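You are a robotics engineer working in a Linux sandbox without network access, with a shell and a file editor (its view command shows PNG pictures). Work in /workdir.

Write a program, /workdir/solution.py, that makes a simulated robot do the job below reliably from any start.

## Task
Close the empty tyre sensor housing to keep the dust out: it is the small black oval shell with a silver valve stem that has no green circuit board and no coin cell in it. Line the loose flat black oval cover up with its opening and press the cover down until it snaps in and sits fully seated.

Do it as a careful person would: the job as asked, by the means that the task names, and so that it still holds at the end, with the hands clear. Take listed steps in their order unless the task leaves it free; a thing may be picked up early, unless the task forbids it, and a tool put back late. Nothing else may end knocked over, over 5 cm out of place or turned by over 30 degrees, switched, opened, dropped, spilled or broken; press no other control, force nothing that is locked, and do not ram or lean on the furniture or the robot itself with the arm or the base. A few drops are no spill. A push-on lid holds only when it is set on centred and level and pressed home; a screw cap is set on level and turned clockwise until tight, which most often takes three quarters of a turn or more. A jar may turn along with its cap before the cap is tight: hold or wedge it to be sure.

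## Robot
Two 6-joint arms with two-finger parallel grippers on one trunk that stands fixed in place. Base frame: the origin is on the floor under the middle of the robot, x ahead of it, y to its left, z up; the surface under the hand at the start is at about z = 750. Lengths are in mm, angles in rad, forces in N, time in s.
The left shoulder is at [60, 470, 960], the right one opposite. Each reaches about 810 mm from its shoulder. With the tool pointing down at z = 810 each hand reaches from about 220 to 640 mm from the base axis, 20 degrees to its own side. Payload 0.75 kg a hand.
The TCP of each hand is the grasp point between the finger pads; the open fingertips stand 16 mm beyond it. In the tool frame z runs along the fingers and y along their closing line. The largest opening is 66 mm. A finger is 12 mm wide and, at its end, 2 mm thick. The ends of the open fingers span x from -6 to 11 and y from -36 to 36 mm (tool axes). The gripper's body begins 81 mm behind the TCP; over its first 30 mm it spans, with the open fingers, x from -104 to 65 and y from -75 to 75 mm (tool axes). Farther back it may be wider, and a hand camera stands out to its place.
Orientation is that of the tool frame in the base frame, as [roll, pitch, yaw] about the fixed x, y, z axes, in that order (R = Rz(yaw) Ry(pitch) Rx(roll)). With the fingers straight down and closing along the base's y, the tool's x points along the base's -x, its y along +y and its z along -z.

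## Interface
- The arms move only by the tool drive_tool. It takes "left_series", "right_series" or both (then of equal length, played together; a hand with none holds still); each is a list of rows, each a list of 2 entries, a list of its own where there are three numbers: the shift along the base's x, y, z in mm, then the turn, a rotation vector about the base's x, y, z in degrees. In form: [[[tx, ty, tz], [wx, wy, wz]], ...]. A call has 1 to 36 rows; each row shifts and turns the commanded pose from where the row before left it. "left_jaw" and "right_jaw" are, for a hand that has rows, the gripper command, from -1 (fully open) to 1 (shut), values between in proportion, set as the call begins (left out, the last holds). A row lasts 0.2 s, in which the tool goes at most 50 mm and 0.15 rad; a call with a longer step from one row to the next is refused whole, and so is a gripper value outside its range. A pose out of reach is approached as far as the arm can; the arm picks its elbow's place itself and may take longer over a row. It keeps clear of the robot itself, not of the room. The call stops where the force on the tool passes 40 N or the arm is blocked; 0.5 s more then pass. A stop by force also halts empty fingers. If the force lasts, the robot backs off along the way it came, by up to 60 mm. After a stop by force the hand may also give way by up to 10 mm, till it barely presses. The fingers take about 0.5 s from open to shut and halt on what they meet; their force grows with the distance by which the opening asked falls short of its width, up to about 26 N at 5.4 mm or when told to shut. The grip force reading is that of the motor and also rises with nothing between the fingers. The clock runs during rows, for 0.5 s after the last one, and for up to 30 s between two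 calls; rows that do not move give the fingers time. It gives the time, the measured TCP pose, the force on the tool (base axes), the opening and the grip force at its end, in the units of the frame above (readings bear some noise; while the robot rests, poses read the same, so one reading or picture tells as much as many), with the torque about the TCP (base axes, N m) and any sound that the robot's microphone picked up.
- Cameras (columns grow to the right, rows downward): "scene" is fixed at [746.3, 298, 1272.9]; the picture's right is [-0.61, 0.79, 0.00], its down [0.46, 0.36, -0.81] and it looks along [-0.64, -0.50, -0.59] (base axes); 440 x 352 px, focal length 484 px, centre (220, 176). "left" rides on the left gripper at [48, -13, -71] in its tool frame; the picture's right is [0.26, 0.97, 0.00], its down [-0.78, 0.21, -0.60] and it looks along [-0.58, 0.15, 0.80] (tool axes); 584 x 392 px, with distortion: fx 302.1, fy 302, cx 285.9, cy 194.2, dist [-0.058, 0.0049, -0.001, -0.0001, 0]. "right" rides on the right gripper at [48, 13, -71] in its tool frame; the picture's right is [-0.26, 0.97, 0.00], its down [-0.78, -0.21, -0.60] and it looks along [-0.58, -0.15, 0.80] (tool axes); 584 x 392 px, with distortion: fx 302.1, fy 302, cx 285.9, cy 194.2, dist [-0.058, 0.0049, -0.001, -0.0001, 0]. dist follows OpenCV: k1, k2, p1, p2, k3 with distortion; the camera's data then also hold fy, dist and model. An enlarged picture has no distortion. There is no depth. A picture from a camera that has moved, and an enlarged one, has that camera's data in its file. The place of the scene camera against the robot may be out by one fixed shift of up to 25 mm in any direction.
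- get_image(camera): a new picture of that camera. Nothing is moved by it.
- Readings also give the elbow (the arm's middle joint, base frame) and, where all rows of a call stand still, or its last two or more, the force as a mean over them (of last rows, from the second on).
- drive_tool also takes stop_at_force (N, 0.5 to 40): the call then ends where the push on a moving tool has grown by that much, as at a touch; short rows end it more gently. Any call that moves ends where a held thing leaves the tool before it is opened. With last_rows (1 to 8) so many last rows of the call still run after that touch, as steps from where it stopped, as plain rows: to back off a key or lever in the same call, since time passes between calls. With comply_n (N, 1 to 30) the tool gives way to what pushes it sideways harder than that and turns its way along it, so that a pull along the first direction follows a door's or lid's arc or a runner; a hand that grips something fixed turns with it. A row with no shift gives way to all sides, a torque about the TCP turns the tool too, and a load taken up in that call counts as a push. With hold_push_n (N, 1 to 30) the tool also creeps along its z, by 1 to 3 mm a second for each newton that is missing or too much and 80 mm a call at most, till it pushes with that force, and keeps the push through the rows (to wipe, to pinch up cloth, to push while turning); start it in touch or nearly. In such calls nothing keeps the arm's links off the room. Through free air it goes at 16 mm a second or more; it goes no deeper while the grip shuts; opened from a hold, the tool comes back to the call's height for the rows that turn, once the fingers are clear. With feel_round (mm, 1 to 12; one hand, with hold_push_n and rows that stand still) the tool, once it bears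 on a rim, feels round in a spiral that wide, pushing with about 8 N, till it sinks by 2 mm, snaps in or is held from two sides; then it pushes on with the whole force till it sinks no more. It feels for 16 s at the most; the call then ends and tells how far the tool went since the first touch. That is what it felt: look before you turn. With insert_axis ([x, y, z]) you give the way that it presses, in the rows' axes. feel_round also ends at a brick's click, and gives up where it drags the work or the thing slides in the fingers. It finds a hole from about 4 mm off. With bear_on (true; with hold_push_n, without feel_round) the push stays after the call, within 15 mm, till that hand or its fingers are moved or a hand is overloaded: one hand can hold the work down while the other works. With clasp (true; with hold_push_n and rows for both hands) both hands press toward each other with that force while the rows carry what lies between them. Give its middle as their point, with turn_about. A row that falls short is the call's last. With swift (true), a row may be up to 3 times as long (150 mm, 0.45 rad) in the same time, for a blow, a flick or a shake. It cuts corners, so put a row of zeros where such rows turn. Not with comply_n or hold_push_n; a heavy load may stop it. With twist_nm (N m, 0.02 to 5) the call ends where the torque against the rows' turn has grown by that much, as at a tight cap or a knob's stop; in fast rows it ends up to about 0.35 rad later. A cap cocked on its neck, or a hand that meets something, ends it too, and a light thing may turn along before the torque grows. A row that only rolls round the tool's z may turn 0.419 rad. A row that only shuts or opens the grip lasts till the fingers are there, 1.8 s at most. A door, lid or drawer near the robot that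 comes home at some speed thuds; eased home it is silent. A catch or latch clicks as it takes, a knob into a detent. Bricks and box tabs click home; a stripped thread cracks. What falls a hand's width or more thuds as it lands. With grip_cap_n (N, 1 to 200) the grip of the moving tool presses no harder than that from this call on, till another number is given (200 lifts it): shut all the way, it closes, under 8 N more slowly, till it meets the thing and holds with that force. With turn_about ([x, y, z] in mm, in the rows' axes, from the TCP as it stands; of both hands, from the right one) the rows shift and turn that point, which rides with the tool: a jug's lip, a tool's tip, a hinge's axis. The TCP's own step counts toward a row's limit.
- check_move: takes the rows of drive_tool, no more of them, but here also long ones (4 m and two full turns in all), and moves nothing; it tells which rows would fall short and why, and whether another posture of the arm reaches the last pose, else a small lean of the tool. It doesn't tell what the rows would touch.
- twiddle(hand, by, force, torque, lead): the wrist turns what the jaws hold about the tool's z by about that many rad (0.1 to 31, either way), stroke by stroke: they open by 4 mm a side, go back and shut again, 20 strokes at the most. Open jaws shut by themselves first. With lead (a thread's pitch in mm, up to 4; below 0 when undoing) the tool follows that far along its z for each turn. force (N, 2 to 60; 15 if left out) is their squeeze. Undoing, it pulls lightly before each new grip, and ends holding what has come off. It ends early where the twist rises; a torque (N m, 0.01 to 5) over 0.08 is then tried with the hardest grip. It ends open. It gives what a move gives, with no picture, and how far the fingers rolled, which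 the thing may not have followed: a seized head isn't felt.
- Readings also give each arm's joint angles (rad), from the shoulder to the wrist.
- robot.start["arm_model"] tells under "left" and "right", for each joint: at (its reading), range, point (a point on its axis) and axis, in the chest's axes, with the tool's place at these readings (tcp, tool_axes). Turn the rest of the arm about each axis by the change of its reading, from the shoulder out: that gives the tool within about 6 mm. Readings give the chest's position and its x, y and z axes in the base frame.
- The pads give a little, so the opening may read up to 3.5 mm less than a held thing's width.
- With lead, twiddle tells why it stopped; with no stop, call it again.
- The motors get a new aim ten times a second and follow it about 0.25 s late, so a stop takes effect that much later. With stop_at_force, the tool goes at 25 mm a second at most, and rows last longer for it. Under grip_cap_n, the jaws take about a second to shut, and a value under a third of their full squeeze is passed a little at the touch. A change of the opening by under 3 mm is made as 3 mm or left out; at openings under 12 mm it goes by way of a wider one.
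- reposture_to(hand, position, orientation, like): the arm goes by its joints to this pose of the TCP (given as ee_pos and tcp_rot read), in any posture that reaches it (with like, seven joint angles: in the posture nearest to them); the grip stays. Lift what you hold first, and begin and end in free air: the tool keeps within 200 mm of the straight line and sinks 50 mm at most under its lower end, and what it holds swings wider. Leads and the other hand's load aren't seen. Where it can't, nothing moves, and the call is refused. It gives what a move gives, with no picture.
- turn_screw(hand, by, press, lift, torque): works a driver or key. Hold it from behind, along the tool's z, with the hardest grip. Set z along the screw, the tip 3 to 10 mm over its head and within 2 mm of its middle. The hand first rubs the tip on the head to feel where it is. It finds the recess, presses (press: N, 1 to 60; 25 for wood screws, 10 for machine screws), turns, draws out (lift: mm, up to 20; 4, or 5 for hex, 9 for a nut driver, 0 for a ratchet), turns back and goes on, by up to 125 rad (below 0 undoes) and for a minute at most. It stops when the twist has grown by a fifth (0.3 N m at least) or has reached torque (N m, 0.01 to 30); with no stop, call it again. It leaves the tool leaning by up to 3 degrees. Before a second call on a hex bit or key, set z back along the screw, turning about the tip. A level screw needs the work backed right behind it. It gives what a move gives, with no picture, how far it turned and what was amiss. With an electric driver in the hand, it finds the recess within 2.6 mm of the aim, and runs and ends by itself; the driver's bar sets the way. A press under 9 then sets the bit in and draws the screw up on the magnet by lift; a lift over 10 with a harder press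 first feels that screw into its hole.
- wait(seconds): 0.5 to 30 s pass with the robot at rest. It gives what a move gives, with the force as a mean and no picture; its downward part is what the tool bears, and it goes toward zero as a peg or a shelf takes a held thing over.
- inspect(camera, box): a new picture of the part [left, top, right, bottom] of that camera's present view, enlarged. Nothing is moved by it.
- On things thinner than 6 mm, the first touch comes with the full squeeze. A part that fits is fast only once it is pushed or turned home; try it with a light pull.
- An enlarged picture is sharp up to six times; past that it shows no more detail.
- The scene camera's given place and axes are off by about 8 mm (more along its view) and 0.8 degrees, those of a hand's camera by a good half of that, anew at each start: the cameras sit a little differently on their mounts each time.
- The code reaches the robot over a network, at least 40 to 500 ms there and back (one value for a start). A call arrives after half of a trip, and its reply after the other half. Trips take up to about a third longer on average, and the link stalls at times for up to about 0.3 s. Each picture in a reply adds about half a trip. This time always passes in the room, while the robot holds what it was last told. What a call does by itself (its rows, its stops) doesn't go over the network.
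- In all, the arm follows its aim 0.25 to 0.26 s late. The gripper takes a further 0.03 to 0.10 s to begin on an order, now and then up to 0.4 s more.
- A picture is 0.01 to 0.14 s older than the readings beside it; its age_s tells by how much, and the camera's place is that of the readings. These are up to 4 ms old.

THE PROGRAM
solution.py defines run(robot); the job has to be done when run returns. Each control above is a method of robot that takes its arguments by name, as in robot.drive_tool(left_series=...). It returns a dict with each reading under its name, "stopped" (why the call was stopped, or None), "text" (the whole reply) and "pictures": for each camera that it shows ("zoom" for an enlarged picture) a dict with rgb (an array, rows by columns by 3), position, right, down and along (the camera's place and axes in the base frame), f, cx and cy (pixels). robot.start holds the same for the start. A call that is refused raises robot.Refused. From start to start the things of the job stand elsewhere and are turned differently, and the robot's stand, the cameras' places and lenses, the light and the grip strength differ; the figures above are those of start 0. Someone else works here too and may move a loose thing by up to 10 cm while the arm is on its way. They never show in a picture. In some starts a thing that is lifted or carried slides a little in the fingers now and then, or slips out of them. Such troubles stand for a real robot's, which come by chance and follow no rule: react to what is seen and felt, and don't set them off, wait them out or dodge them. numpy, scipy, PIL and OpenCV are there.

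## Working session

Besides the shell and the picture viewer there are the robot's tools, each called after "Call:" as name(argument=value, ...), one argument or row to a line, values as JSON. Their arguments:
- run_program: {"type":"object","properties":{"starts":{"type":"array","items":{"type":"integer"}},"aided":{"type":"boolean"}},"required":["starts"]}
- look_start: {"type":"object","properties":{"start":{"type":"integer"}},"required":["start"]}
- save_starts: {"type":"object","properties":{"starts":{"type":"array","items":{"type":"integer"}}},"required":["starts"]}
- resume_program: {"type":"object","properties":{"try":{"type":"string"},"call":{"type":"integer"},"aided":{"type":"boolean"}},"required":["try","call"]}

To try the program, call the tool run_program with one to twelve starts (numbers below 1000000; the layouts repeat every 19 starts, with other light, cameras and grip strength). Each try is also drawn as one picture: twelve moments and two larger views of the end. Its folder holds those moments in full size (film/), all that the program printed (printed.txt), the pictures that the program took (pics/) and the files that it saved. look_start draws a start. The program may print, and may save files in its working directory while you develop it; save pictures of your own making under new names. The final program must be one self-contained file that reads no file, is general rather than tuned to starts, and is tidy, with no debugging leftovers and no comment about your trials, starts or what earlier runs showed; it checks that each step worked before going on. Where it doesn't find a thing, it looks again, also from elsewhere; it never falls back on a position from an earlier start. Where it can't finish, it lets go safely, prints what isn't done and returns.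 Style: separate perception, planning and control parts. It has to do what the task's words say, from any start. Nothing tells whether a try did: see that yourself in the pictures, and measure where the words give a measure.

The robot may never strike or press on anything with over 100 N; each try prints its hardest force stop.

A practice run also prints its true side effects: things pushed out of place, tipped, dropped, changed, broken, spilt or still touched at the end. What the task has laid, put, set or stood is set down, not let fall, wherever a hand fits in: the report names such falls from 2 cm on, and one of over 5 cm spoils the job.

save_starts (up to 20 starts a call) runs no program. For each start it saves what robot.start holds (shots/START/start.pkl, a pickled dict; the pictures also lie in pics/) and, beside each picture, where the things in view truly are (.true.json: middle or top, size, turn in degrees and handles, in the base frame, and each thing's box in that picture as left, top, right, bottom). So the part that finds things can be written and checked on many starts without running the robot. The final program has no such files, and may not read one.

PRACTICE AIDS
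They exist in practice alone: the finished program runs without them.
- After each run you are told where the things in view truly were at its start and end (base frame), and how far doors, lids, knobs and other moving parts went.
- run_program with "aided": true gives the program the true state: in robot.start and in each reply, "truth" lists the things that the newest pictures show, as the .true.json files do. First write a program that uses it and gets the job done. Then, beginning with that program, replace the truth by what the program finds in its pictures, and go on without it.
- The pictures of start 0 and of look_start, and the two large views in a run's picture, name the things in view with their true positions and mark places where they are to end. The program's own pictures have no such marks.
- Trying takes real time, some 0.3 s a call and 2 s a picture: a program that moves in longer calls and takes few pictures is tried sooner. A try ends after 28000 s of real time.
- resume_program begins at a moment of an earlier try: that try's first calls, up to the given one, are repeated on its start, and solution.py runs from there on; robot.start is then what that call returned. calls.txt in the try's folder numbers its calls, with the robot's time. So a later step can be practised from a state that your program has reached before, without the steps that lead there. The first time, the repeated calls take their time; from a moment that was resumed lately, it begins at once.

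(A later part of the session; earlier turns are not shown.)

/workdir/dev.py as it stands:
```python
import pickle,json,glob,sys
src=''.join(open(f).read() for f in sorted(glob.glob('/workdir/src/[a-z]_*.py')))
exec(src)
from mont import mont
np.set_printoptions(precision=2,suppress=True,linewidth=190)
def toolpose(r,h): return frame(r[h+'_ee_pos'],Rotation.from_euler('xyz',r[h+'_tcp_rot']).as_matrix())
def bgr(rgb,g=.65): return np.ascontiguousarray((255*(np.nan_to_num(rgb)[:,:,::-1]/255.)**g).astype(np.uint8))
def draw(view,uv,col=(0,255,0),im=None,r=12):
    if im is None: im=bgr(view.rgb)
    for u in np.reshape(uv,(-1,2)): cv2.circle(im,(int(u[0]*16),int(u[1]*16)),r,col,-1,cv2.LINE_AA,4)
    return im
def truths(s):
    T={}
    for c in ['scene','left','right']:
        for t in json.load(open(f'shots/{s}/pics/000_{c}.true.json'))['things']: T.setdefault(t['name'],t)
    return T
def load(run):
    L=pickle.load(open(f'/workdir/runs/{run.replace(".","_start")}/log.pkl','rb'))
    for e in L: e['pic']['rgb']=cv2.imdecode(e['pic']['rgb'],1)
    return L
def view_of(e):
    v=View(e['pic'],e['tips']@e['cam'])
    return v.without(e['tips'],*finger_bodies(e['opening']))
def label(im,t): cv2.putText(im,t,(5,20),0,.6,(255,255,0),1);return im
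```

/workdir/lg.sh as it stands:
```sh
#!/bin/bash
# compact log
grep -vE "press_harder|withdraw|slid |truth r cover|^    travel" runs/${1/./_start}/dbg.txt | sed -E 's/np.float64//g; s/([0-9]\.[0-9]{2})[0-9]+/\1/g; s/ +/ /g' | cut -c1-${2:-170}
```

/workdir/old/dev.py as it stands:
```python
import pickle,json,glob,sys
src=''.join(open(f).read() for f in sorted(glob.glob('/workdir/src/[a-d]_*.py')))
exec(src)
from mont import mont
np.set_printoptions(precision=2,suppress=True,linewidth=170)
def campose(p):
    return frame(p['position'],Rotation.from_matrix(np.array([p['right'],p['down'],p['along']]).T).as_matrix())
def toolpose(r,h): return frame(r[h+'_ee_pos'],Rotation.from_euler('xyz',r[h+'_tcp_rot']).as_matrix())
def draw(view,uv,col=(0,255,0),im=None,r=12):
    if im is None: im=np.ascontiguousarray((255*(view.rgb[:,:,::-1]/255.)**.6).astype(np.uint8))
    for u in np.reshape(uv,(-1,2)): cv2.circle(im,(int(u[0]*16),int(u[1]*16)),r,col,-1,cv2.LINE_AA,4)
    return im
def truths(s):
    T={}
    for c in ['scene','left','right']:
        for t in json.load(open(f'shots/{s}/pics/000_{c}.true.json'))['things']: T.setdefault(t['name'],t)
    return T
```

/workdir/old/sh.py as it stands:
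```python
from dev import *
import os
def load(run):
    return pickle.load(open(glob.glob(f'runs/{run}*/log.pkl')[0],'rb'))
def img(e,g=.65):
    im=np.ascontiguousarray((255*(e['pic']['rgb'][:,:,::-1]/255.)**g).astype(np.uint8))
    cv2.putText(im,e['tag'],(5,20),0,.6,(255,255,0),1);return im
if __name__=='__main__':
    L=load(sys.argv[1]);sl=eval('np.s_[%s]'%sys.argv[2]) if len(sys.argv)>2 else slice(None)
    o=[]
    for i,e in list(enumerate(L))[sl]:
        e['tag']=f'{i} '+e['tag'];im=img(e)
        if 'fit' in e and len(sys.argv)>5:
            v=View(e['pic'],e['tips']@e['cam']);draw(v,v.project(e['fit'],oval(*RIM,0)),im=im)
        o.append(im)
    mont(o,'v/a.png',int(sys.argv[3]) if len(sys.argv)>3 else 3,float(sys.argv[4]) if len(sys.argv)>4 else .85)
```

```bash
cd /workdir; ./lg.sh 050.16 150 | sed -n '/DROPPED/,$p' | grep -vE "no cover|housing [0-9]+/" | head -120
```

```text
SETBACK DROPPED
[19] c87 r scan<survey<take_s hous 64/87 rel [ -89.05 41.54 -229.14 4.34 -0.27 -122.1 ] abs [ 340.1 -151.6 754.6] 57.9 [1.8 2.6]
[20] c88 r scan<survey<take_s cove 0.93 rel [-109.07 50.8 -219.96 15.49 15.61 -54.01] abs [ 360. -160.9 763.9] 126.4 [ 6.1 20.1]
[21] c90 r find_crowded<take_ cove mark rel [ -54.47 25.37 -103.18 8.9 7.36 -105.24] abs [ 376.9 -153.3 755.1] 132.0 [ 0. 10.]
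[21] c90 r find_crowded<take_ hous 49/72 rel [ -44.99 0.68 -100.31 -2.22 2.28 179.66] abs [ 351. -148.1 758.1] 57.2 [1.5 1.8]
[22] c92 r separate<take_stoc cove mark rel [ -3.39 -5.22 -73.97 -30.02 1.99 171.18] abs [ 371.7 -153.5 766.6] 126.0 [-0. 20.]
 grip_place None [ 9.59 -24.63 -2.97 -0. -0. -105.21] False
[23] c94 r slide<separate<tak cove mark rel [ 13.81 -3.38 -60.7 -30.22 -1.07 -171.53] abs [ 372.6 -153.4 760.6] 132.0 [ -0. -20.]
[24] c96 r slide<separate<tak cove mark rel [ 15.41 -4.24 -33.69 -30.3 1.44 171.84] abs [ 373.4 -154.9 766.6] 126.0 [-0. 20.]
 grip 0 -> 0.0 [-0.7 -0.64 -1.99]
 settle 102 [-0.29 0.06 -0.21 -0.22 0.31 0.49]
 truth housing [371.0, -151.0, 763.0] -121.0 1 [750.0, 776.0]
 touch moved [ 0.91 0.88 -2.4 0.27 -0.37 0.11] z 760.1 [1.16, 0.36, 8.31]
 truth housing [397.0, -178.0, 763.0] -121.0 1 [750.0, 776.0]
 touch moved [ 25.79 -26.31 -0.33 0.27 0.12 0.29] z 759.77 [5.61, 11.47, 9.4]
 truth housing [399.0, -180.0, 763.0] -122.0 0 [750.0, 776.0]
[26] c111 r scan<survey<take_s hous 54/87 rel [-117.03 71.7 -225.99 4.13 -0.12 -122.41] abs [ 368.5 -179.8 753.4] 57.8 [1.9 2.5]
[27] c112 r scan<survey<take_s cove 0.95 rel [-138.56 80.9 -220.59 16.07 17.64 -53.85] abs [ 390. -188.9 758.8] 126.7 [ 5.8 21.8]
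[28] c114 r find_crowded<take_ cove mark rel [ -55.62 24.14 -103.22 9.3 7.06 -105.54] abs [ 405.1 -179.2 755.1] 132.0 [ 0. 10.]
[28] c114 r find_crowded<take_ hous 47/72 rel [-45.44 0.22 -99.78 -2.24 2.31 179.24] abs [ 379.4 -175.1 758.6] 57.1 [1.6 1.4]
[29] c116 r separate<take_stoc cove mark rel [ 5.34 6.94 -72.45 0.95 19.75 -5.85] abs [ 396.7 -180.5 766.6] 126.0 [-0. 20.]
 grip_place None [ 10.48 -23.79 -3.47 0. 0. 74.86] False
[30] c118 r slide<separate<tak cove mark rel [-40.99 5.59 -45.66 0.23 20.17 -0.13] abs [ 397.9 -181.8 766.6] 126.0 [-0. 20.]
[31] c120 r slide<separate<tak cove mark rel [-40.66 2.26 -20.71 -0.38 19.83 -0.06] abs [ 399.7 -182.6 766.6] 126.0 [-0. 20.]
 grip 0 -> 0.0 [ 0.21 0.13 -2.19]
 settle 124 [-0.23 -0.66 -1.32 -0.04 -0.14 0.12]
 truth housing [400.0, -179.0, 763.0] -122.0 0 [750.0, 776.0]
 touch moved [ 1.08 1.29 -3.09 0.33 -0.26 -0.06] z 760.31 [-5.05, -5.81, 7.94]
 truth housing [428.0, -208.0, 763.0] -121.0 0 [750.0, 776.0]
 touch moved [ 27.7 -28.86 0.01 0.2 -0.08 0.29] z 760.32 [-5.59, -1.35, 8.12]
 truth housing [428.0, -208.0, 763.0] -122.0 0 [750.0, 776.0]
[33] c133 r scan<survey<take_s hous 48/87 rel [-144.14 98.85 -229.17 4.13 -0.66 -122.09] abs [ 397.6 -208.4 752.7] 57.8 [2.1 2.5]
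[34] c134 r scan<survey<take_s cove 0.85 rel [-165.41 107.54 -223.63 15.99 17.16 -52.75] abs [ 418.8 -217.1 758.2] 127.6 [ 6.3 21.6]
[35] c136 r find_crowded<take_ cove mark rel [ -56.87 23.24 -101.95 9.36 6.93 -105.47] abs [ 434. -206.4 755.1] 132.0 [ 0. 10.]
[35] c136 r find_crowded<take_ hous 43/72 rel [-46.75 0.07 -98.95 -2.09 2.56 179.2 ] abs [ 409. -202.6 758.1] 57.0 [1.7 1.2]
[36] c138 r separate<take_stoc cove mark rel [ 3.83 7.19 -73.89 0.88 19.85 -6.15] abs [ 425.5 -207.5 766.6] 126.0 [-0. 20.]
 grip_place None [ 10.43 -23.04 -2.99 0. 0. 74.96] False
[37] c140 r slide<separate<tak cove mark rel [-41.23 4.42 -46.81 -0.04 20.11 0.12] abs [ 426.5 -208.9 766.6] 126.0 [-0. 20.]
[38] c142 r slide<separate<tak cove mark rel [-40.24 3.99 -20.82 -0.04 20.11 0.12] abs [ 428.2 -209.1 766.6] 126.0 [-0. 20.]
 grip 0 -> 0.0 [-0.03 -1.02 -0.9 ]
 settle 146 [-0.48 0.97 -2.3 0.15 -0.01 -0.17]
 truth housing [430.0, -207.0, 763.0] -122.0 1 [750.0, 776.0]
 touch moved [ 1.23 1.09 -3. 0.34 -0.47 0.06] z 760.39 [1.02, 0.89, 8.2]
 truth housing [456.0, -238.0, 763.0] -121.0 0 [750.0, 776.0]
 touch moved [ 26.88 -30.28 -0.09 0.09 0.07 0.06] z 760.3 [-13.85, -6.38, 8.48]
 truth housing [457.0, -239.0, 763.0] -121.0 0 [750.0, 776.0]
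[40] c155 r scan<survey<take_s hous 41/87 rel [-179.61 124.22 -224.78 3.39 -1.13 -121.77] abs [ 425.5 -239.4 752.1] 58.0 [2. 2.4]
[41] c156 r scan<survey<take_s cove 0.79 rel [-211.89 140.34 -229.56 7.4 11.89 -49.11] abs [ 457.7 -255.6 747.4] 130.7 [ 2.1 13.7]
[42] c158 r find_crowded<take_ cove mark rel [-58.76 20.29 -96.12 -0.1 0.57 -97.02] abs [ 460.2 -237.3 760.2] 141.0 [0. 0.]
[42] c158 r find_crowded<take_ hous 41/69 rel [-51.21 -1.78 -98.32 -0.42 2.15 179.28] abs [ 437.4 -232. 758.2] 57.3 [1.7 0.7]
[43] c160 r separate<take_stoc cove mark rel [ 5.97 8.12 -81.88 2.57 19.68 -12.21] abs [ 453.1 -237.4 766.6] 129.0 [ 0. 20.]
 grip_place None [ 7.82 -21.99 2.02 0. 0. 83.68] False
[44] c162 r slide<separate<tak cove mark rel [-45.06 7.23 -52.88 0.69 20.12 -2.74] abs [ 456.6 -241.6 760.6] 126.0 [-0. 20.]
[45] c164 r slide<separate<tak cove mark rel [-36.28 4.11 -16.3 0.36 20.12 -0.16] abs [ 456.4 -238.5 766.6] 126.0 [-0. 20.]
 grip 0 -> 0.0 [ 0.25 -1.51 -1.54]
 settle 168 [-0.51 -0.16 -1.38 0.35 0. 0.29]
 truth housing [458.0, -238.0, 763.0] -121.0 1 [750.0, 777.0]
 touch moved [ 1.17 0.35 -3.8 0.17 -0.24 0. ] z 760.17 [2.12, 1.81, 8.61]
 truth housing [490.0, -265.0, 763.0] -121.0 0 [750.0, 776.0]
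 touch moved [ 31.6 -26.28 0.21 0.11 -0.06 0.17] z 760.38 [-14.64, -5.6, 7.88]
 truth housing [491.0, -266.0, 763.0] -121.0 0 [750.0, 776.0]
SETBACK the cover lies too near the housing
[47] c179 r scan<survey<take_s hous 41/87 rel [-213.02 150.66 -228.68 3.34 -1.25 -121.4 ] abs [ 459.1 -266.8 750.8] 58.2 [2.2 2.5]
[48] c180 r scan<survey<take_s cove 0.79 rel [-245.06 166.17 -232.05 8.75 11.58 -48.61] abs [ 491. -282.6 747.4] 131.2 [ 3.7 13.9]
[49] c182 r find_crowded<take_ cove mark rel [-60.6 21.59 -98.59 -0.2 0.66 -97.59] abs [ 493.8 -263.4 760.2] 141.0 [0. 0.]
[49] c182 r find_crowded<take_ hous 38/68 rel [ -52.98 0.22 -100.5 0.29 1.86 178.78] abs [ 471.5 -258.8 758.5] 57.4 [1.5 0.3]
[50] c184 r separate<take_stoc cove mark rel [ 8.08 9.84 -80.02 2.93 19.83 -12.03] abs [ 487.4 -263. 766.6] 129.0 [ 0. 20.]
 grip_place None [ 8.09 -21.21 1.72 0. 0. 83.62] False
[51] c186 r slide<separate<tak cove mark rel [-39.97 8.86 -45.47 0.87 19.78 -2.71] abs [ 488. -263.9 766.6] 126.0 [-0. 20.]
[52] c188 r slide<separate<tak cove mark rel [-39.7 5.53 -21.36 0.32 19.83 0.06] abs [ 489.8 -264.7 766.6] 126.0 [-0. 20.]
 grip 0 -> 0.0 [-0.32 -0.49 -0.89]
 settle 194 [ 0.04 0.8 -0.41 0.12 -0.17 0.01]
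 truth housing [491.0, -265.0, 763.0] -121.0 1 [750.0, 777.0]
 touch moved [ 0.94 0.43 -4.7 0.11 -0.15 0. ] z 760.3 [-0.93, -0.51, 8.15]
 truth housing [525.0, -292.0, 763.0] -121.0 0 [750.0, 776.0]
 touch moved [ 33.22 -25.96 0.01 0.18 -0.15 0.23] z 760.31 [-16.11, -5.33, 8.37]
[54] c203 r scan<survey<take_s hous 37/82 rel [-246.67 176.3 -231.49 3.47 -1.31 -121.3 ] abs [ 493.4 -293.8 748.9] 58.4 [2.3 2.3]
[55] c204 r scan<survey<take_s cove 0.81 rel [-270. 185.3 -227.78 13.83 15.73 -50.06] abs [ 516.7 -302.9 752.6] 130.2 [ 6.1 19.6]
[56] c206 r find_crowded<take_ cove mark rel [ -64.28 20.57 -100.74 -0.33 0.6 -97.53] abs [ 530.6 -286.2 755.5] 141.0 [0. 0.]
[56] c206 r find_crowded<take_ hous 38/70 rel [-53.12 -1.53 -97.83 0.42 2.76 179.11] abs [ 505.9 -284.1 758.6] 57.7 [2. 0.3]
[57] c208 r separate<take_stoc cove mark rel [ 7.55 11.19 -77.5 2.88 19.84 -11.74] abs [ 521.5 -288.3 766.6] 129.0 [ 0. 20.]
 grip_place None [ 11.47 -21.92 -3.11 0. 0. 83.34] False
[58] c210 r slide<separate<tak cove mark rel [-39.33 4.69 -45.38 -0.28 19.88 -0.26] abs [ 521.8 -289. 766.6] 129.0 [ 0. 20.]
[59] c212 r slide<separate<tak cove mark rel [-40.85 5.01 -22.43 0.69 20.23 -2.74] abs [ 523.5 -289.6 766.6] 126.0 [-0. 20.]
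 grip 0 -> 0.0 [-0.75 -0.42 -1.89]
 settle 219 [-0.28 -0. -0.2 -0.26 0.56 0.12]
 truth housing [526.0, -291.0, 763.0] -121.0 1 [750.0, 777.0]
 touch moved [ 1.03 0.63 -3. 0.1 -0.14 0.06] z 759.89 [-0.56, -0.22, 8.85]
 truth housing [560.0, -317.0, 763.0] -121.0 0 [750.0, 776.0]
 touch moved [ 32.98 -25.57 0.11 0.16 -0.03 0.29] z 760.0 [-17.06, -4.27, 8.18]
 truth housing [560.0, -318.0, 763.0] -121.0 0 [750.0, 776.0]
[61] c229 r scan<survey<take_s hous 10/87 rel [-278.73 199.07 -215.83 -3.84 -4.24 130.97] abs [ 525.2 -313.3 764.6] -49.1 [-4.7 1.2]
[62] c230 r scan<survey<take_s hous 9/87 rel [-305.8 196.56 -230.88 3.72 0.48 -25.26] abs [ 552.3 -311. 749.5] 154.7 [3.9 1.3]
[63] c231 r scan<survey<take_s hous 0/87 rel [-276.63 -338.27 -216.23 -0.18 -0.59 -179.91] abs [524. 224. 760.7] 0.0 [0. 0.]
[64] c232 r scan<survey<take_s hous 4/25 rel [-135.66 -78.12 -234.19 -3.31 -6.35 -170.13] abs [382.6 -36. 744.7] 9.6 [ 3.7 -2.4]
[65] c233 r scan<survey<take_s hous 0/87 rel [-137.44 167.94 -219.85 -0.18 -0.59 -179.91] abs [ 384. -282. 760.7] 0.0 [0. 0.]
[67] c237 l scan<survey<take_s hous 11/87 rel [-334.06 -72.95 -225.32 1.23 -0.15 -149.86] abs [584.7 183.7 755.5] 30.2 [0.2 0.8]
[68] c238 l scan<survey<take_s hous 14/87 rel [-339.24 -62.62 -235.5 2.28 -1.44 -115.21] abs [589.9 173.3 745.4] 64.8 [1.9 1. ]
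[69] c239 l scan<survey<take_s hous 0/77 rel [-103.39 -151.44 -233.56 -0.18 0.11 164.97] abs [354. 262. 746.7] -15.0 [0. 0.]
[70] c240 l scan<survey<take_s hous 9/41 rel [-133. 88.22 -222.87 2.38 1.16 -179.39] abs [383.7 22.4 757.8] 0.6 [-0.8 1.4]
[72] c243 l scan<survey<take_s hous 11/87 rel [-192.56 -30.15 -202.75 -0.03 -0.12 -122.73] abs [551.5 149.6 775.6] 57.3 [0.1 0. ]
[73] c244 l scan<survey<take_s hous 10/87 rel [-221.78 -60.06 -222.32 0.91 -2.09 -116. ] abs [580.7 179.5 756. ] 64.0 [ 1.9 -0.2]
[74] c245 l scan<survey<take_s hous 11/87 rel [-190.99 -20.37 -205.56 -0.35 0.47 63.26] abs [550. 139.8 772.8] -116.7 [-0.1 0.5]
[75] c246 l scan<survey<take_s hous 7/22 rel [-128.38 91.77 -202.39 -3.61 -4.42 -9.08] abs [487.4 27.6 776.2] 171.1 [-3.1 -4.7]
[76] c247 l scan<survey<take_s hous 3/13 rel [-109.33 -178.93 -210.84 0.08 -0.59 168.55] abs [468.2 298.3 767.4] -11.4 [-0.5 -0.1]
[78] c251 r scan<survey<take_s hous 3/87 rel [-272.03 -341.25 -220.51 -2.25 -0.28 0.86] abs [634.3 217.5 753.8] -179.2 [-1.6 -0.1]
[79] c252 r scan<survey<take_s hous 3/49 rel [-132.37 -68.49 -223.06 -0.45 -0.08 0.01] abs [494.5 -55.2 753.7] 180.0 [0.2 0.1]
[80] c253 r scan<survey<take_s hous 7/68 rel [-204.19 -330.53 -222.07 -0.49 -0.89 -119.97] abs [566.5 206.8 752.1] 60.0 [-0. -0.3]
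[81] c254 r scan<survey<take_s hous 2/21 rel [-134.19 165.91 -205.05 -0.94 -2.85 -86.02] abs [ 496.2 -289.4 774.2] 93.9 [ 1. -1.9]
[82] c255 r scan<survey<take_s hous 11/87 rel [-286.66 67.11 -218.76 -0.08 -0.56 -137.43] abs [ 648.7 -190.8 759.9] 42.5 [-0.2 0.1]
[84] c258 r scan<survey<take_s hous 0/87 rel [-281.47 -340.4 -219.35 0.16 -0.07 -168.09] abs [582. 320. 760.7] 12.0 [0. 0.]
[85] c259 r scan<survey<take_s hous 5/52 rel [-145.96 -66.81 -230.4 -3.73 -2.7 168.15] abs [446.9 46.2 749.5] -11.7 [-2.1 2.2]
[86] c260 r scan<survey<take_s hous 0/87 rel [-126.64 183.35 -219.35 0.04 -0.12 -72.09] abs [ 428. -204. 760.7] 108.0 [0. 0.]
[88] c264 l scan<survey<take_s hous 13/87 rel [-261.94 -156.89 -208.57 2.01 0.97 72.46] abs [560.6 179.8 766.5] -107.3 [ 1.5 -0. ]
[89] c265 l scan<survey<take_s hous 10/87 rel [-253.11 -132.16 -201.82 1.51 -1.38 -107.44] abs [551.9 155. 773.1] 72.8 [ 2.3 -0. ]
[90] c266 l scan<survey<take_s hous 10/87 rel [-278.07 -182.94 -222.74 -1.43 1.21 -123.11] abs [576.5 206.1 752.4] 57.1 [-0.8 -0.8]
[91] c267 l scan<survey<take_s hous 0/87 rel [-116.47 98.47 -213.19 0.63 -0.77 179.79] abs [416. -76. 760.7] 0.0 [0. 0.]
[92] c268 l scan<survey<take_s hous 1/6 rel [-125.81 -163.61 -201.38 -0.49 0.78 -165.2 ] abs [424.5 186. 774.7] 15.0 [0. 0.]
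[94] c271 l scan<survey<take_s hous 10/87 rel [-178.3 61.73 -211.6 0. -0.63 -107.73] abs [577.5 160.4 767.2] 72.1 [ 0.6 -0.4]
[95] c272 l scan<survey<take_s hous 9/87 rel [-190.28 46.34 -228.59 0.74 -2.55 -110.73] abs [589.5 175.8 750.2] 69.0 [ 2.3 -0.7]
```

```bash
cd /workdir; ./lg.sh 050.9 150 | sed -n '/DROPPED/,$p' | grep -vE "no cover" | head -70; sed -n '/DROPPED/,$p' runs/050_start9/dbg.txt | grep "truth r cover" | head
```

```text
SETBACK DROPPED
[18] c79 r scan<survey<take_s hous 75/87 rel [-131.41 -14.8 -218.14 -3.03 0.09 -171.26] abs [381.5 -95.4 763.9] 9.2 [ 0. -2.2]
[67] c144 r find_crowded<take_ cove mark rel [ -74.28 24.74 -88.59 30.97 -26.43 -172.46] abs [ 402.8 -117.9 762.6] 15.0 [17.8 19.8]
[67] c144 r find_crowded<take_ hous 57/83 rel [ -50.02 -0.51 -92.57 -3.37 -0.82 -179.16] abs [374.9 -96.8 758.6] 9.9 [ 0. -1.6]
[68] c146 r separate<take_stoc cove mark rel [ 0.75 -1.63 -83.54 -29.95 1.55 174.35] abs [ 400.3 -119. 760.6] 12.0 [ 0. 20.]
 grip_place None [ 23.94 -25.55 3.97 -0. -0. -174.9 ] False
[69] no resting cover
SETBACK the cover at the housing is not where it was
[71] c154 r scan<survey<take_s hous 72/87 rel [-134.89 -18.34 -214.38 -3.78 -0.73 -170.58] abs [381.3 -95.8 762.7] 9.3 [ 0.1 -2.2]
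[87] c175 r scan<survey<take_s cove 0.82 rel [ -50.25 0.7 -220.94 29.33 -6.61 -166.66] abs [ 408.1 -120.7 753.7] 11.9 [ 6.3 19.6]
[88] c177 r find_crowded<take_ cove mark rel [ -67.56 22.71 -87.46 31.7 -25.86 -172.55] abs [ 398.9 -116.8 768.6] 15.0 [17.8 19.8]
[88] c177 r find_crowded<take_ hous 56/81 rel [ -47.22 -1. -97.37 -2.96 -0.72 -179.22] abs [375.1 -96.6 758.7] 9.8 [ 0.4 -1.8]
[89] c179 r separate<take_stoc cove mark rel [ -3.56 3. -91.12 -30.16 1.31 174.52] abs [ 400.7 -119.1 760.6] 12.0 [ 0. 20.]
 grip_place None [ 20.04 -23.96 9.92 -0. -0. -174.84] False
[90] c181 r slide<separate<tak cove mark rel [ -37.82 -7.46 -72.32 31.06 0.07 -177.2 ] abs [ 401. -117.7 760.6] 12.0 [ 0. 20.]
[91] c183 r slide<separate<tak cove mark rel [ -36.29 -5.09 -51.45 30.91 0.97 -174.23] abs [ 399.8 -117.5 760.6] 15.0 [ 0. 20.]
 grip 0 -> 0.0 [-0.6 -0.1 -1.3]
 settle 187 [-0.06 -0.55 -2.35 -0.13 0.14 -0.1 ]
 truth housing [377.0, -125.0, 762.0] -171.0 17 [740.0, 785.0]
 touch moved [ -0.2 0. -18.9 0. 0. 0. ] z 769.16 [3.32, 2.7, 5.96]
 truth housing [380.0, -117.0, 763.0] -161.0 0 [750.0, 776.0]
 touch moved [ 39.39 10.47 -17.55 -0.42 0.42 0.11] z 751.61 [-15.83, -14.63, 9.24]
[93] c196 r scan<survey<take_s hous 79/87 rel [-131.38 -14.44 -219.56 -2.76 0.72 -161.21] abs [381.7 -92. 763.9] 19.1 [-0.3 -2.1]
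[94] c197 r scan<survey<take_s cove 0.86 rel [-180.13 11.53 -228.13 -3.41 1.82 -175.33] abs [ 430.7 -117.6 755.1] 5.0 [-0.7 -2.3]
[95] c199 r find_crowded<take_ cove mark rel [ -92.66 38.2 -104.95 0.73 0.98 166.99] abs [ 425.7 -118.7 749.5] 6.0 [0. 0.]
[95] c199 r find_crowded<take_ hous 54/87 rel [ -53.26 -1.89 -95.99 -3.54 0.24 -179.17] abs [375.5 -93.6 758.4] 19.8 [-0.8 -1.7]
[96] c201 r separate<take_stoc cove mark rel [ 5.8 2.05 -86.58 -0.18 -0.04 179.72] abs [ 422.3 -120.6 749.5] 6.0 [0. 0.]
 grip_place -2 [ 38.73 -40.74 -8.92 0. 0. 166.18] 10.87
[97] c203 r take_off<separate< cove mark rel [ 5.41 0.93 -61.86 0.27 0.32 -179.82] abs [ 421.1 -120.2 749.5] 6.0 [0. 0.]
[98] c205 r take_off<separate< cove mark rel [ 3.46 -1.78 -32.42 -0.18 0.05 -179.99] abs [ 420. -119.8 749.5] 6.0 [0. 0.]
 settle 208 [-0.94 -0.49 -1.6 -0.09 -0.01 0.01]
 touch moved [ 0.31 0.24 -11.51 0.12 -0.05 -0.06] z 749.18 [2.37, 1.76, 8.1]
 touch moved [ 0. -0.03 -0. -0.11 -0.01 -0. ] z 749.18 [-0.4, -0.73, 9.52]
 grip 0 -> 27.7 [ 0.83 -5.05 -0.37]
 grip 0 -> 27.1 [0.36 0.94 0.08]
 truth housing [378.0, -117.0, 763.0] -163.0 0 [750.0, 776.0]
 call 216 drive_tool ['stopped in row 4 (right hand): the held thing left the tool; the commanded pose is now the measured one'] stopped in row 4 (rig
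SETBACK the right arm stopped in row 4 (right hand): the held thing left the tool; the commanded pose is now the measured one
[100] c222 r scan<survey<take_s hous 79/87 rel [-130.05 -14.76 -221.46 -2.6 0.57 -163.5 ] abs [380.9 -92.2 763.4] 16.8 [-0.1 -2.2]
[101] c223 r scan<survey<take_s cove 0.84 rel [-178.9 15.74 -229.76 -4.06 0.66 -175.49] abs [ 430. -122.3 755.1] 4.8 [ 0. -3.]
[102] c225 r find_crowded<take_ cove mark rel [ -95.61 39.69 -105.18 1.1 1.01 169.51] abs [ 426. -123.3 749.5] 6.0 [0. 0.]
[102] c225 r find_crowded<take_ hous 52/87 rel [ -54.94 -3.3 -96.55 -4.61 -0.05 -178.89] abs [374.9 -93.5 758.2] 17.6 [-0.6 -2.1]
[103] c227 r separate<take_stoc cove mark rel [ 7.57 3.08 -77.87 -14.69 27.24 172.33] abs [ 420.7 -124.5 758. ] 3.0 [18. 9.9]
 grip_place 0 [ 39.73 -43.84 -8.74 0. 0. 168.44] 10.73
[104] c229 r take_off<separate< cove mark rel [ 1.81 0.49 -69.78 0.27 0.05 -176.9 ] abs [ 421.4 -124.7 749.5] 6.0 [0. 0.]
[105] c231 r take_off<separate< cove mark rel [ 2.04 0.27 -32.18 0.27 0.14 -179.59] abs [ 419.8 -124.6 749.5] 6.0 [0. 0.]
 settle 233 [ 1.08 0.28 0.58 -0.02 -0.17 -0.16]
 touch moved [ 0.52 0.09 -10.31 -0.06 -0.06 -0.06] z 749.11 [-0.45, -0.2, 8.15]
 touch moved [0. 0. 0. 0. 0. 0.] z 749.11 [-1.98, -1.53, 9.33]
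 grip 0 -> 27.7 [ 1.03 -4.11 -0.47]
 grip 0 -> 27.1 [0.37 0.97 0.17]
 touch moved [ 0.42 -0.17 -13.21 0.11 -0.06 -0. ] z 749.46 [1.43, 2.03, 6.68]
 grip 40 -> 38.3 [-2.3 0.6 0.03]
[107] c255 r scan<survey<take_s hous 78/87 rel [-130.6 -16.99 -219.46 -2.75 0.12 -162.78] abs [380.5 -92.4 763.3] 16.9 [-0.1 -2.1]
[108] c256 r scan<survey<take_s cove 1.0 rel [-155.63 118.45 -229.01 -2.59 2.73 -91.18] abs [ 404.8 -227.9 753.1] 88.5 [-3.5 -0.3]
[109] c258 r overlook<draw_near hous 62/87 rel [ -53.16 -5.06 -93.71 -3.57 -0.02 -179.05] abs [374.6 -93.7 758.8] 17.4 [-0.7 -1.6]
[110] c260 r overlook<draw_near cove 0.99 rel [ -38.79 0.25 -106.1 3.53 0.73 -178.99] abs [ 399.4 -234.9 751.3] 89.4 [-1.1 2.1]
[111] c262 r pick_up<fetch<pers cove 1.0 rel [ -20.43 -1.07 -47.56 -0.39 0.14 -179.96] abs [ 397. -229.7 751.4] 89.7 [-0.2 -0.5]
[112] c264 r pick_up<fetch<pers cove 0.99 rel [ -17.75 -2.19 -21.63 -1.77 0.23 -179.67] abs [ 396.5 -230. 750.3] 89.9 [-0.4 -1.3]
 settle 271 [ 0.05 -0.73 -0.61 -0.27 0.47 -0.28]
[113] c272 r pick_up<fetch<pers cove 1.0 rel [-18.07 -0.33 -8.61 1.04 1.1 179.92] abs [ 396. -229.9 750.2] 90.1 [ 0.2 -0.9]
 touch moved [-1.08 -0.85 -5.98 -0.17 0.23 -0.11] z 749.31 [-1.35, -1.75, 8.81]
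[114] c275 r pick_up<fetch<pers cove 1.0 rel [ -18.6 0.31 0.17 -1.43 -0.62 -179.88] abs [ 396.2 -229.9 749.4] 90.1 [-0.1 -0.6]
 grip 0 -> 27.7 [1.19 0.1 0. ]
 grip 0 -> 27.1 [0.2 0. 0. ]
[115] c282 r measure_hold<pick_ cove 1.00 rel [-19.03 0.1 0.84 -0.55 0.46 0.97] abs [ 397.7 -228.6 793.5] -88.8 [0.3 0. ]
[116] c285 r line_up<line_up<pe hous 58/62 rel [ 16.58 1.96 -34.59 -3.01 -2.07 -178.9 ] abs [371. -93.8 756.4] 17.6 [ 0.6 -1.2]
[118] c288 r line_up<line_up<pe hous 52/57 rel [ 8.17 -1.09 -20.74 -0.55 -0.96 -178.59] abs [370.5 -94.2 756.8] 17.8 [-0. 0.3]
[119] c290 r watch<descend<line hous rim d [0.09 0.51] rel [ -6.07 -0.97 -18.26 -0.72 -0.93 -179.17] abs [370.5 -93.6 756.7] 17.8 [0. 0.]
[120] c292 r watch<descend<line hous rim d [-0.14 0.29] rel [ -17.4 -0.15 -13.27 -0.72 -0.76 -179.17] abs [370.3 -93.4 756.7] 17.8 [0. 0.]
      truth r cover [397.0, -122.0, 765.0] -168.0 27 [748.0, 782.0]
      truth r cover [420.0, -124.0, 751.0] -175.0 0 [750.0, 753.0]
      truth r cover [420.0, -129.0, 751.0] -175.0 0 [750.0, 753.0]
      truth r cover [396.0, -233.0, 751.0] -91.0 0 [750.0, 753.0]
      truth r cover [397.0, -231.0, 795.0] -90.0 0 [793.0, 796.0]
      truth r cover [407.0, -86.0, 793.0] -163.0 1 [791.0, 795.0]
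      truth r cover [400.0, -92.0, 780.0] -163.0 0 [778.0, 782.0]
      truth r cover [386.0, -96.0, 778.0] -163.0 0 [776.0, 779.0]
      truth r cover [375.0, -98.0, 773.0] -163.0 0 [771.0, 774.0]
      truth r cover [374.0, -98.0, 769.0] -163.0 1 [767.0, 770.0]
```

```bash
cd /workdir; ls old; for d in old/src*; do echo == $d; grep -n "shove\|def drag\|def clear_housing\|def pull" $d/*.py | cut -c1-170; done; sed -n '/def clear_housing/,/^    # ----/p' old/src5/e_job.py | head -60
```

```text
an1.py
an2.py
an3.py
an4.py
an5.py
an6.py
calcover.py
calf.py
calh.py
clean_a.py
dev.py
hs.pkl
kin.py
lib0.py
sfm.pkl
sfm.py
sfm2.pkl
sfm2.py
sfm3.pkl
sfm3.py
sh.py
src
src2
src3
src4
src5
src6
src7
t1.py
t2.py
t3.py
t4.py
t5.py
vis0.py
x1.py
x2.py
x3.py
x4.py
x5.py
x6.py
x7.py
xlib.py
== old/src
== old/src2
== old/src3
== old/src4
== old/src5
== old/src6
old/src6/e_job.py:221:    def clear_housing(self):
== old/src7
old/src7/c_plan.py:62:def shove(housing, cover):
old/src7/e_job.py:225:    def clear_housing(self):
old/src7/e_job.py:245:            spot, way = shove(housing, cover)
```

```bash
cd /workdir; for s in 0 1 3 4 5 6 8 9 10 14 16 18; do echo == $s; sed -n '/DROPPED/,$p' runs/050_start$s/dbg.txt | grep -E "grip_place|truth r cover" | head -4 | sed -E 's/np.float64//g; s/([0-9]\.[0-9]{2})[0-9]+/\1/g; s/ +/ /g'; done; grep -n "measure_hold\|SETBACK\|grip 0" runs/050_start3/dbg.txt | sed -E 's/ +/ /g' | cut -c1-170
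```

```text
== 0
 truth r cover [413.0, -130.0, 762.0] -113.0 2 [759.0, 764.0]
 grip_place -3.43 [-15.08 0.44 -0.07 0. 0. 1.44] -2.13
 truth r cover [395.0, -30.0, 751.0] -88.0 0 [750.0, 753.0]
 truth r cover [391.0, -30.0, 792.0] -89.0 0 [790.0, 793.0]
== 1
 truth r cover [321.0, -82.0, 761.0] -127.0 18 [749.0, 773.0]
 grip_place -12 [-35.8 0.43 3.17 0. 0. 2.84] 10.56
 truth r cover [391.0, -54.0, 751.0] -89.0 0 [750.0, 753.0]
 truth r cover [391.0, -54.0, 793.0] -89.0 0 [792.0, 795.0]
== 3
 truth r cover [390.0, -99.0, 762.0] 159.0 3 [759.0, 765.0]
 grip_place -16.10 [ 1.98 3.36 3.38 -0. -0. -172.58] -6.40
 truth r cover [400.0, -216.0, 751.0] -79.0 0 [750.0, 753.0]
 truth r cover [401.0, -215.0, 791.0] -82.0 1 [789.0, 793.0]
== 4
 truth r cover [354.0, -62.0, 762.0] -74.0 22 [748.0, 776.0]
 grip_place -18 [ 26.75 14.61 2.3 -0. -0. -149.68] 11.49
 truth r cover [343.0, 129.0, 751.0] 104.0 0 [750.0, 753.0]
 truth r cover [343.0, 127.0, 794.0] 107.0 0 [792.0, 796.0]
== 5
 truth r cover [378.0, 21.0, 759.0] 22.0 13 [750.0, 768.0]
 grip_place -2 [-45.32 0.31 2.42 0. 0. 0.73] 10.49
 truth r cover [395.0, 103.0, 751.0] -88.0 0 [750.0, 753.0]
 truth r cover [397.0, 100.0, 795.0] -88.0 1 [793.0, 797.0]
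== 6
 truth r cover [394.0, -39.0, 763.0] -29.0 11 [755.0, 771.0]
 grip_place -20 [ 6.3 10.03 3.34 -0. -0. -131.81] -2.48
 truth r cover [393.0, -162.0, 751.0] 95.0 0 [750.0, 753.0]
 truth r cover [392.0, -160.0, 793.0] 94.0 2 [791.0, 796.0]
== 8
 truth r cover [379.0, -180.0, 758.0] -135.0 24 [748.0, 769.0]
 grip_place None [ -2.77 24.94 -0.96 0. 0. -12.9 ] False
 truth r cover [406.0, -149.0, 751.0] -129.0 0 [750.0, 753.0]
 grip_place -8 [-33.7 33.87 3.43 0. 0. -16.3 ] 10.51
== 9
 truth r cover [397.0, -122.0, 765.0] -168.0 27 [748.0, 782.0]
 grip_place None [ 23.94 -25.55 3.97 -0. -0. -174.9 ] False
 grip_place None [ 20.04 -23.96 9.92 -0. -0. -174.84] False
 truth r cover [420.0, -124.0, 751.0] -175.0 0 [750.0, 753.0]
== 10
 truth r cover [308.0, 6.0, 762.0] -104.0 0 [760.0, 764.0]
 grip_place -16 [-30.43 0.28 1.41 0. 0. -1.81] 9.97
 truth r cover [405.0, 103.0, 751.0] -106.0 0 [750.0, 753.0]
 truth r cover [402.0, 101.0, 791.0] -104.0 0 [789.0, 793.0]
== 14
 truth r cover [404.0, -67.0, 751.0] -167.0 0 [750.0, 753.0]
 grip_place None [ -10.66 36.65 0.37 -0. -0. -176.88] False
 truth r cover [369.0, -71.0, 751.0] -173.0 0 [750.0, 753.0]
 grip_place 2 [-43.79 40.83 0.41 0. 0. 177.11] 10.98
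== 16
 truth r cover [374.0, -151.0, 769.0] -54.0 23 [755.0, 784.0]
 grip_place None [ 9.59 -24.63 -2.97 -0. -0. -105.21] False
 truth r cover [402.0, -178.0, 769.0] -53.0 23 [754.0, 783.0]
 grip_place None [ 10.48 -23.79 -3.47 0. 0. 74.86] False
== 18
 truth r cover [366.0, -163.0, 763.0] -149.0 9 [756.0, 770.0]
 grip_place 20 [-26.5 -1.51 4.66 0. 0. 173.92] 8.72
 truth r cover [336.0, -250.0, 751.0] -88.0 0 [750.0, 753.0]
 truth r cover [335.0, -249.0, 795.0] -92.0 1 [793.0, 797.0]
29: grip 0 -> 27.8 [-2.67 -0.23 -0.18]
30: grip 0 -> 27.2 [-0.02 -0.13 -0.01]
33:[13] c37 l measure_hold<pick_ cove 1.00 rel [-19.76 -1.18 1.11 -0.44 1.01 2.73] abs [400.5 98.5 793.3] 90.1 [-0.4 0.4]
59: grip 0 -> 27.8 [-2.79 0.69 -0.09]
60: grip 0 -> 27.2 [0.58 0.06 0.1 ]
63:[20] c72 r measure_hold<pick_ cove 1.00 rel [-20.47 0.79 1.61 0.07 -0.13 -1.95] abs [334.6 11.3 792.9] -101.9 [0.3 0.3]
71:SETBACK DROPPED
149: grip 0 -> 30.4 [-0.24 0.1 0.11]
150: grip 0 -> 30.4 [-0.01 0.09 -0. ]
151: grip 0 -> 30.4 [ 0.03 -0.02 -0.11]
152: grip 0 -> 30.1 [-0.05 0.14 0.02]
153: grip 0 -> 29.8 [ 0.06 0.07 -0.02]
160: grip 0 -> 27.5 [-0.21 -0.11 -0.1 ]
161: grip 0 -> 26.9 [-0.4 0.17 -0.01]
191: grip 0 -> 34.2 [-0.59 -0.18 -0. ]
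192: grip 0 -> 34.2 [-0.1 0. 0. ]
193: grip 0 -> 27.5 [-0.1 0.23 -0.01]
194: grip 0 -> 26.9 [-0.01 0. 0. ]
197:[85] c231 r measure_hold<pick_ cove 0.69 rel [-18.49 -0.31 1.73 3.28 -0.63 1.5 ] abs [ 401.5 -217.7 792.8] -88.6 [ 3.4 -0.1]
198:SETBACK the cover sits badly in the fingers
226: grip 0 -> 27.8 [-2.86 0.14 0.02]
227: grip 0 -> 27.2 [0. 0. 0.]
230:[95] c273 r measure_hold<pick_ cove 0.58 rel [-18.54 -1.17 1.86 -0.76 -0.53 3.52] abs [ 390.3 -238.1 795.8] -89.1 [-0.2 -0.6]
231:SETBACK the cover sits badly in the fingers
259: grip 0 -> 29.8 [-4.39 -0.31 -0.19]
260: grip 0 -> 29.4 [-0.1 0. 0. ]
261: grip 0 -> 28.2 [-0.13 0.1 0.1 ]
262: grip 0 -> 27.2 [ 0.14 0.2 -0. ]
265:[105] c315 r measure_hold<pick_ cove 0.49 rel [-20.12 -0.38 1.06 0.79 0.29 1.48] abs [ 390.4 -245.6 793.5] -91.5 [0.9 0.7]
266:SETBACK the cover sits badly in the fingers
294: grip 0 -> 31.4 [-2.95 -0.18 -0.2 ]
295: grip 0 -> 31.4 [0. 0. 0.]
296: grip 0 -> 27.8 [-0.1 0.17 -0.09]
297: grip 0 -> 27.2 [0.01 0.25 0.09]
300:[115] c356 r measure_hold<pick_ cove 0.61 rel [-19.35 -1.64 1.9 -3.21 0.3 4.06] abs [ 389.1 -257.3 793.1] -86.8 [-3.2 0.2]
301:SETBACK the cover sits badly in the fingers
329: grip 0 -> 27.8 [-3.19 0.01 -0.5 ]
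330: grip 0 -> 27.2 [0.43 0.3 0.1 ]
333:[125] c397 r measure_hold<pick_ cove 0.67 rel [-19.3 -0.85 1.16 1.92 -0.32 2.96] abs [ 392.9 -277.3 794.4] -91.2 [ 2.7 -0.4]
334:SETBACK the cover sits badly in the fingers
362: grip 0 -> 31.0 [-2.39 -0.4 0. ]
363: grip 0 -> 27.8 [-0.3 0. 0. ]
364: grip 0 -> 27.2 [-0.1 0.1 0. ]
366:SETBACK the right arm stopped in row 4 (right hand): the held thing left the tool; the commanded pose is now the measured one
387: grip 0 -> 28.8 [-5.15 -0.22 -0.69]
388: grip 0 -> 28.8 [-0.1 0.03 0.09]
389: grip 0 -> 28.2 [-0.23 0. 0. ]
390: grip 0 -> 27.2 [ 0.03 -0.02 -0.1 ]
392:SETBACK the right arm stopped in row 4 (right hand): the held thing left the tool; the commanded pose is now the measured one
403:SETBACK the cover is not where it was
417: grip 0 -> 28.8 [-4.83 -0.91 -0.7 ]
418: grip 0 -> 28.8 [-0.1 0. 0.1]
419: grip 0 -> 28.5 [-0.1 -0.1 -0.1]
420: grip 0 -> 27.2 [-0.63 -0.3 0. ]
423:[156] c510 r measure_hold<pick_ cove 0.99 rel [-19.21 1.17 2.17 0.58 -1.07 -4.22] abs [ 396.9 -321.8 796.5] -90.6 [ 0.8 -0.3]
```

```bash
cd /workdir; cat sh.py; python3 sh.py 050.3 85,95,105,115,125,156 3 1.0; sed -n 195,200p runs/050_start3/dbg.txt | cut -c1-200
```

```text
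from dev import *
L=load(sys.argv[1]);sl=eval('np.r_[%s]'%sys.argv[2]) if len(sys.argv)>2 and sys.argv[2]!=':' else range(len(L))
o=[]
for i in sl:
    if i>=len(L): break
    e=L[i];im=label(bgr(e['pic']['rgb']),f"{i} {e['side'][0]} {e['tag']}");v=view_of(e)
    for part,pose in e.get('fits',[]):
        if part=='cover': draw(v,v.project(pose,outline_points(COVER.outline,50)[0]),im=im,r=16)
        else: draw(v,v.project(pose,SPECKS),im=im,r=14,col=(255,255,0))
    o.append(im)
mont(o,'v/a.png',int(sys.argv[3]) if len(sys.argv)>3 else 4,float(sys.argv[4]) if len(sys.argv)>4 else .7)
    withdraw 791 [ 1.25  2.06 39.75  0.57 -0.45  0.24]
      truth r cover [401.0, -215.0, 791.0] -82.0 1 [789.0, 793.0]
[85] c231 r measure_hold<pick_ cove 0.69 rel [-18.49  -0.31   1.73   3.28  -0.63   1.5 ] abs [ 401.5 -217.7  792.8] -88.6 [ 3.4 -0.1]
SETBACK the cover sits badly in the fingers
    withdraw 792 [ 1.53 -0.4   1.4  -0.   -0.39  0.17]
    travel r [ 395. -258.  792.] -90 err [ 0.1 -0.4 -0.5  0.1 -0.1  0.1]
```

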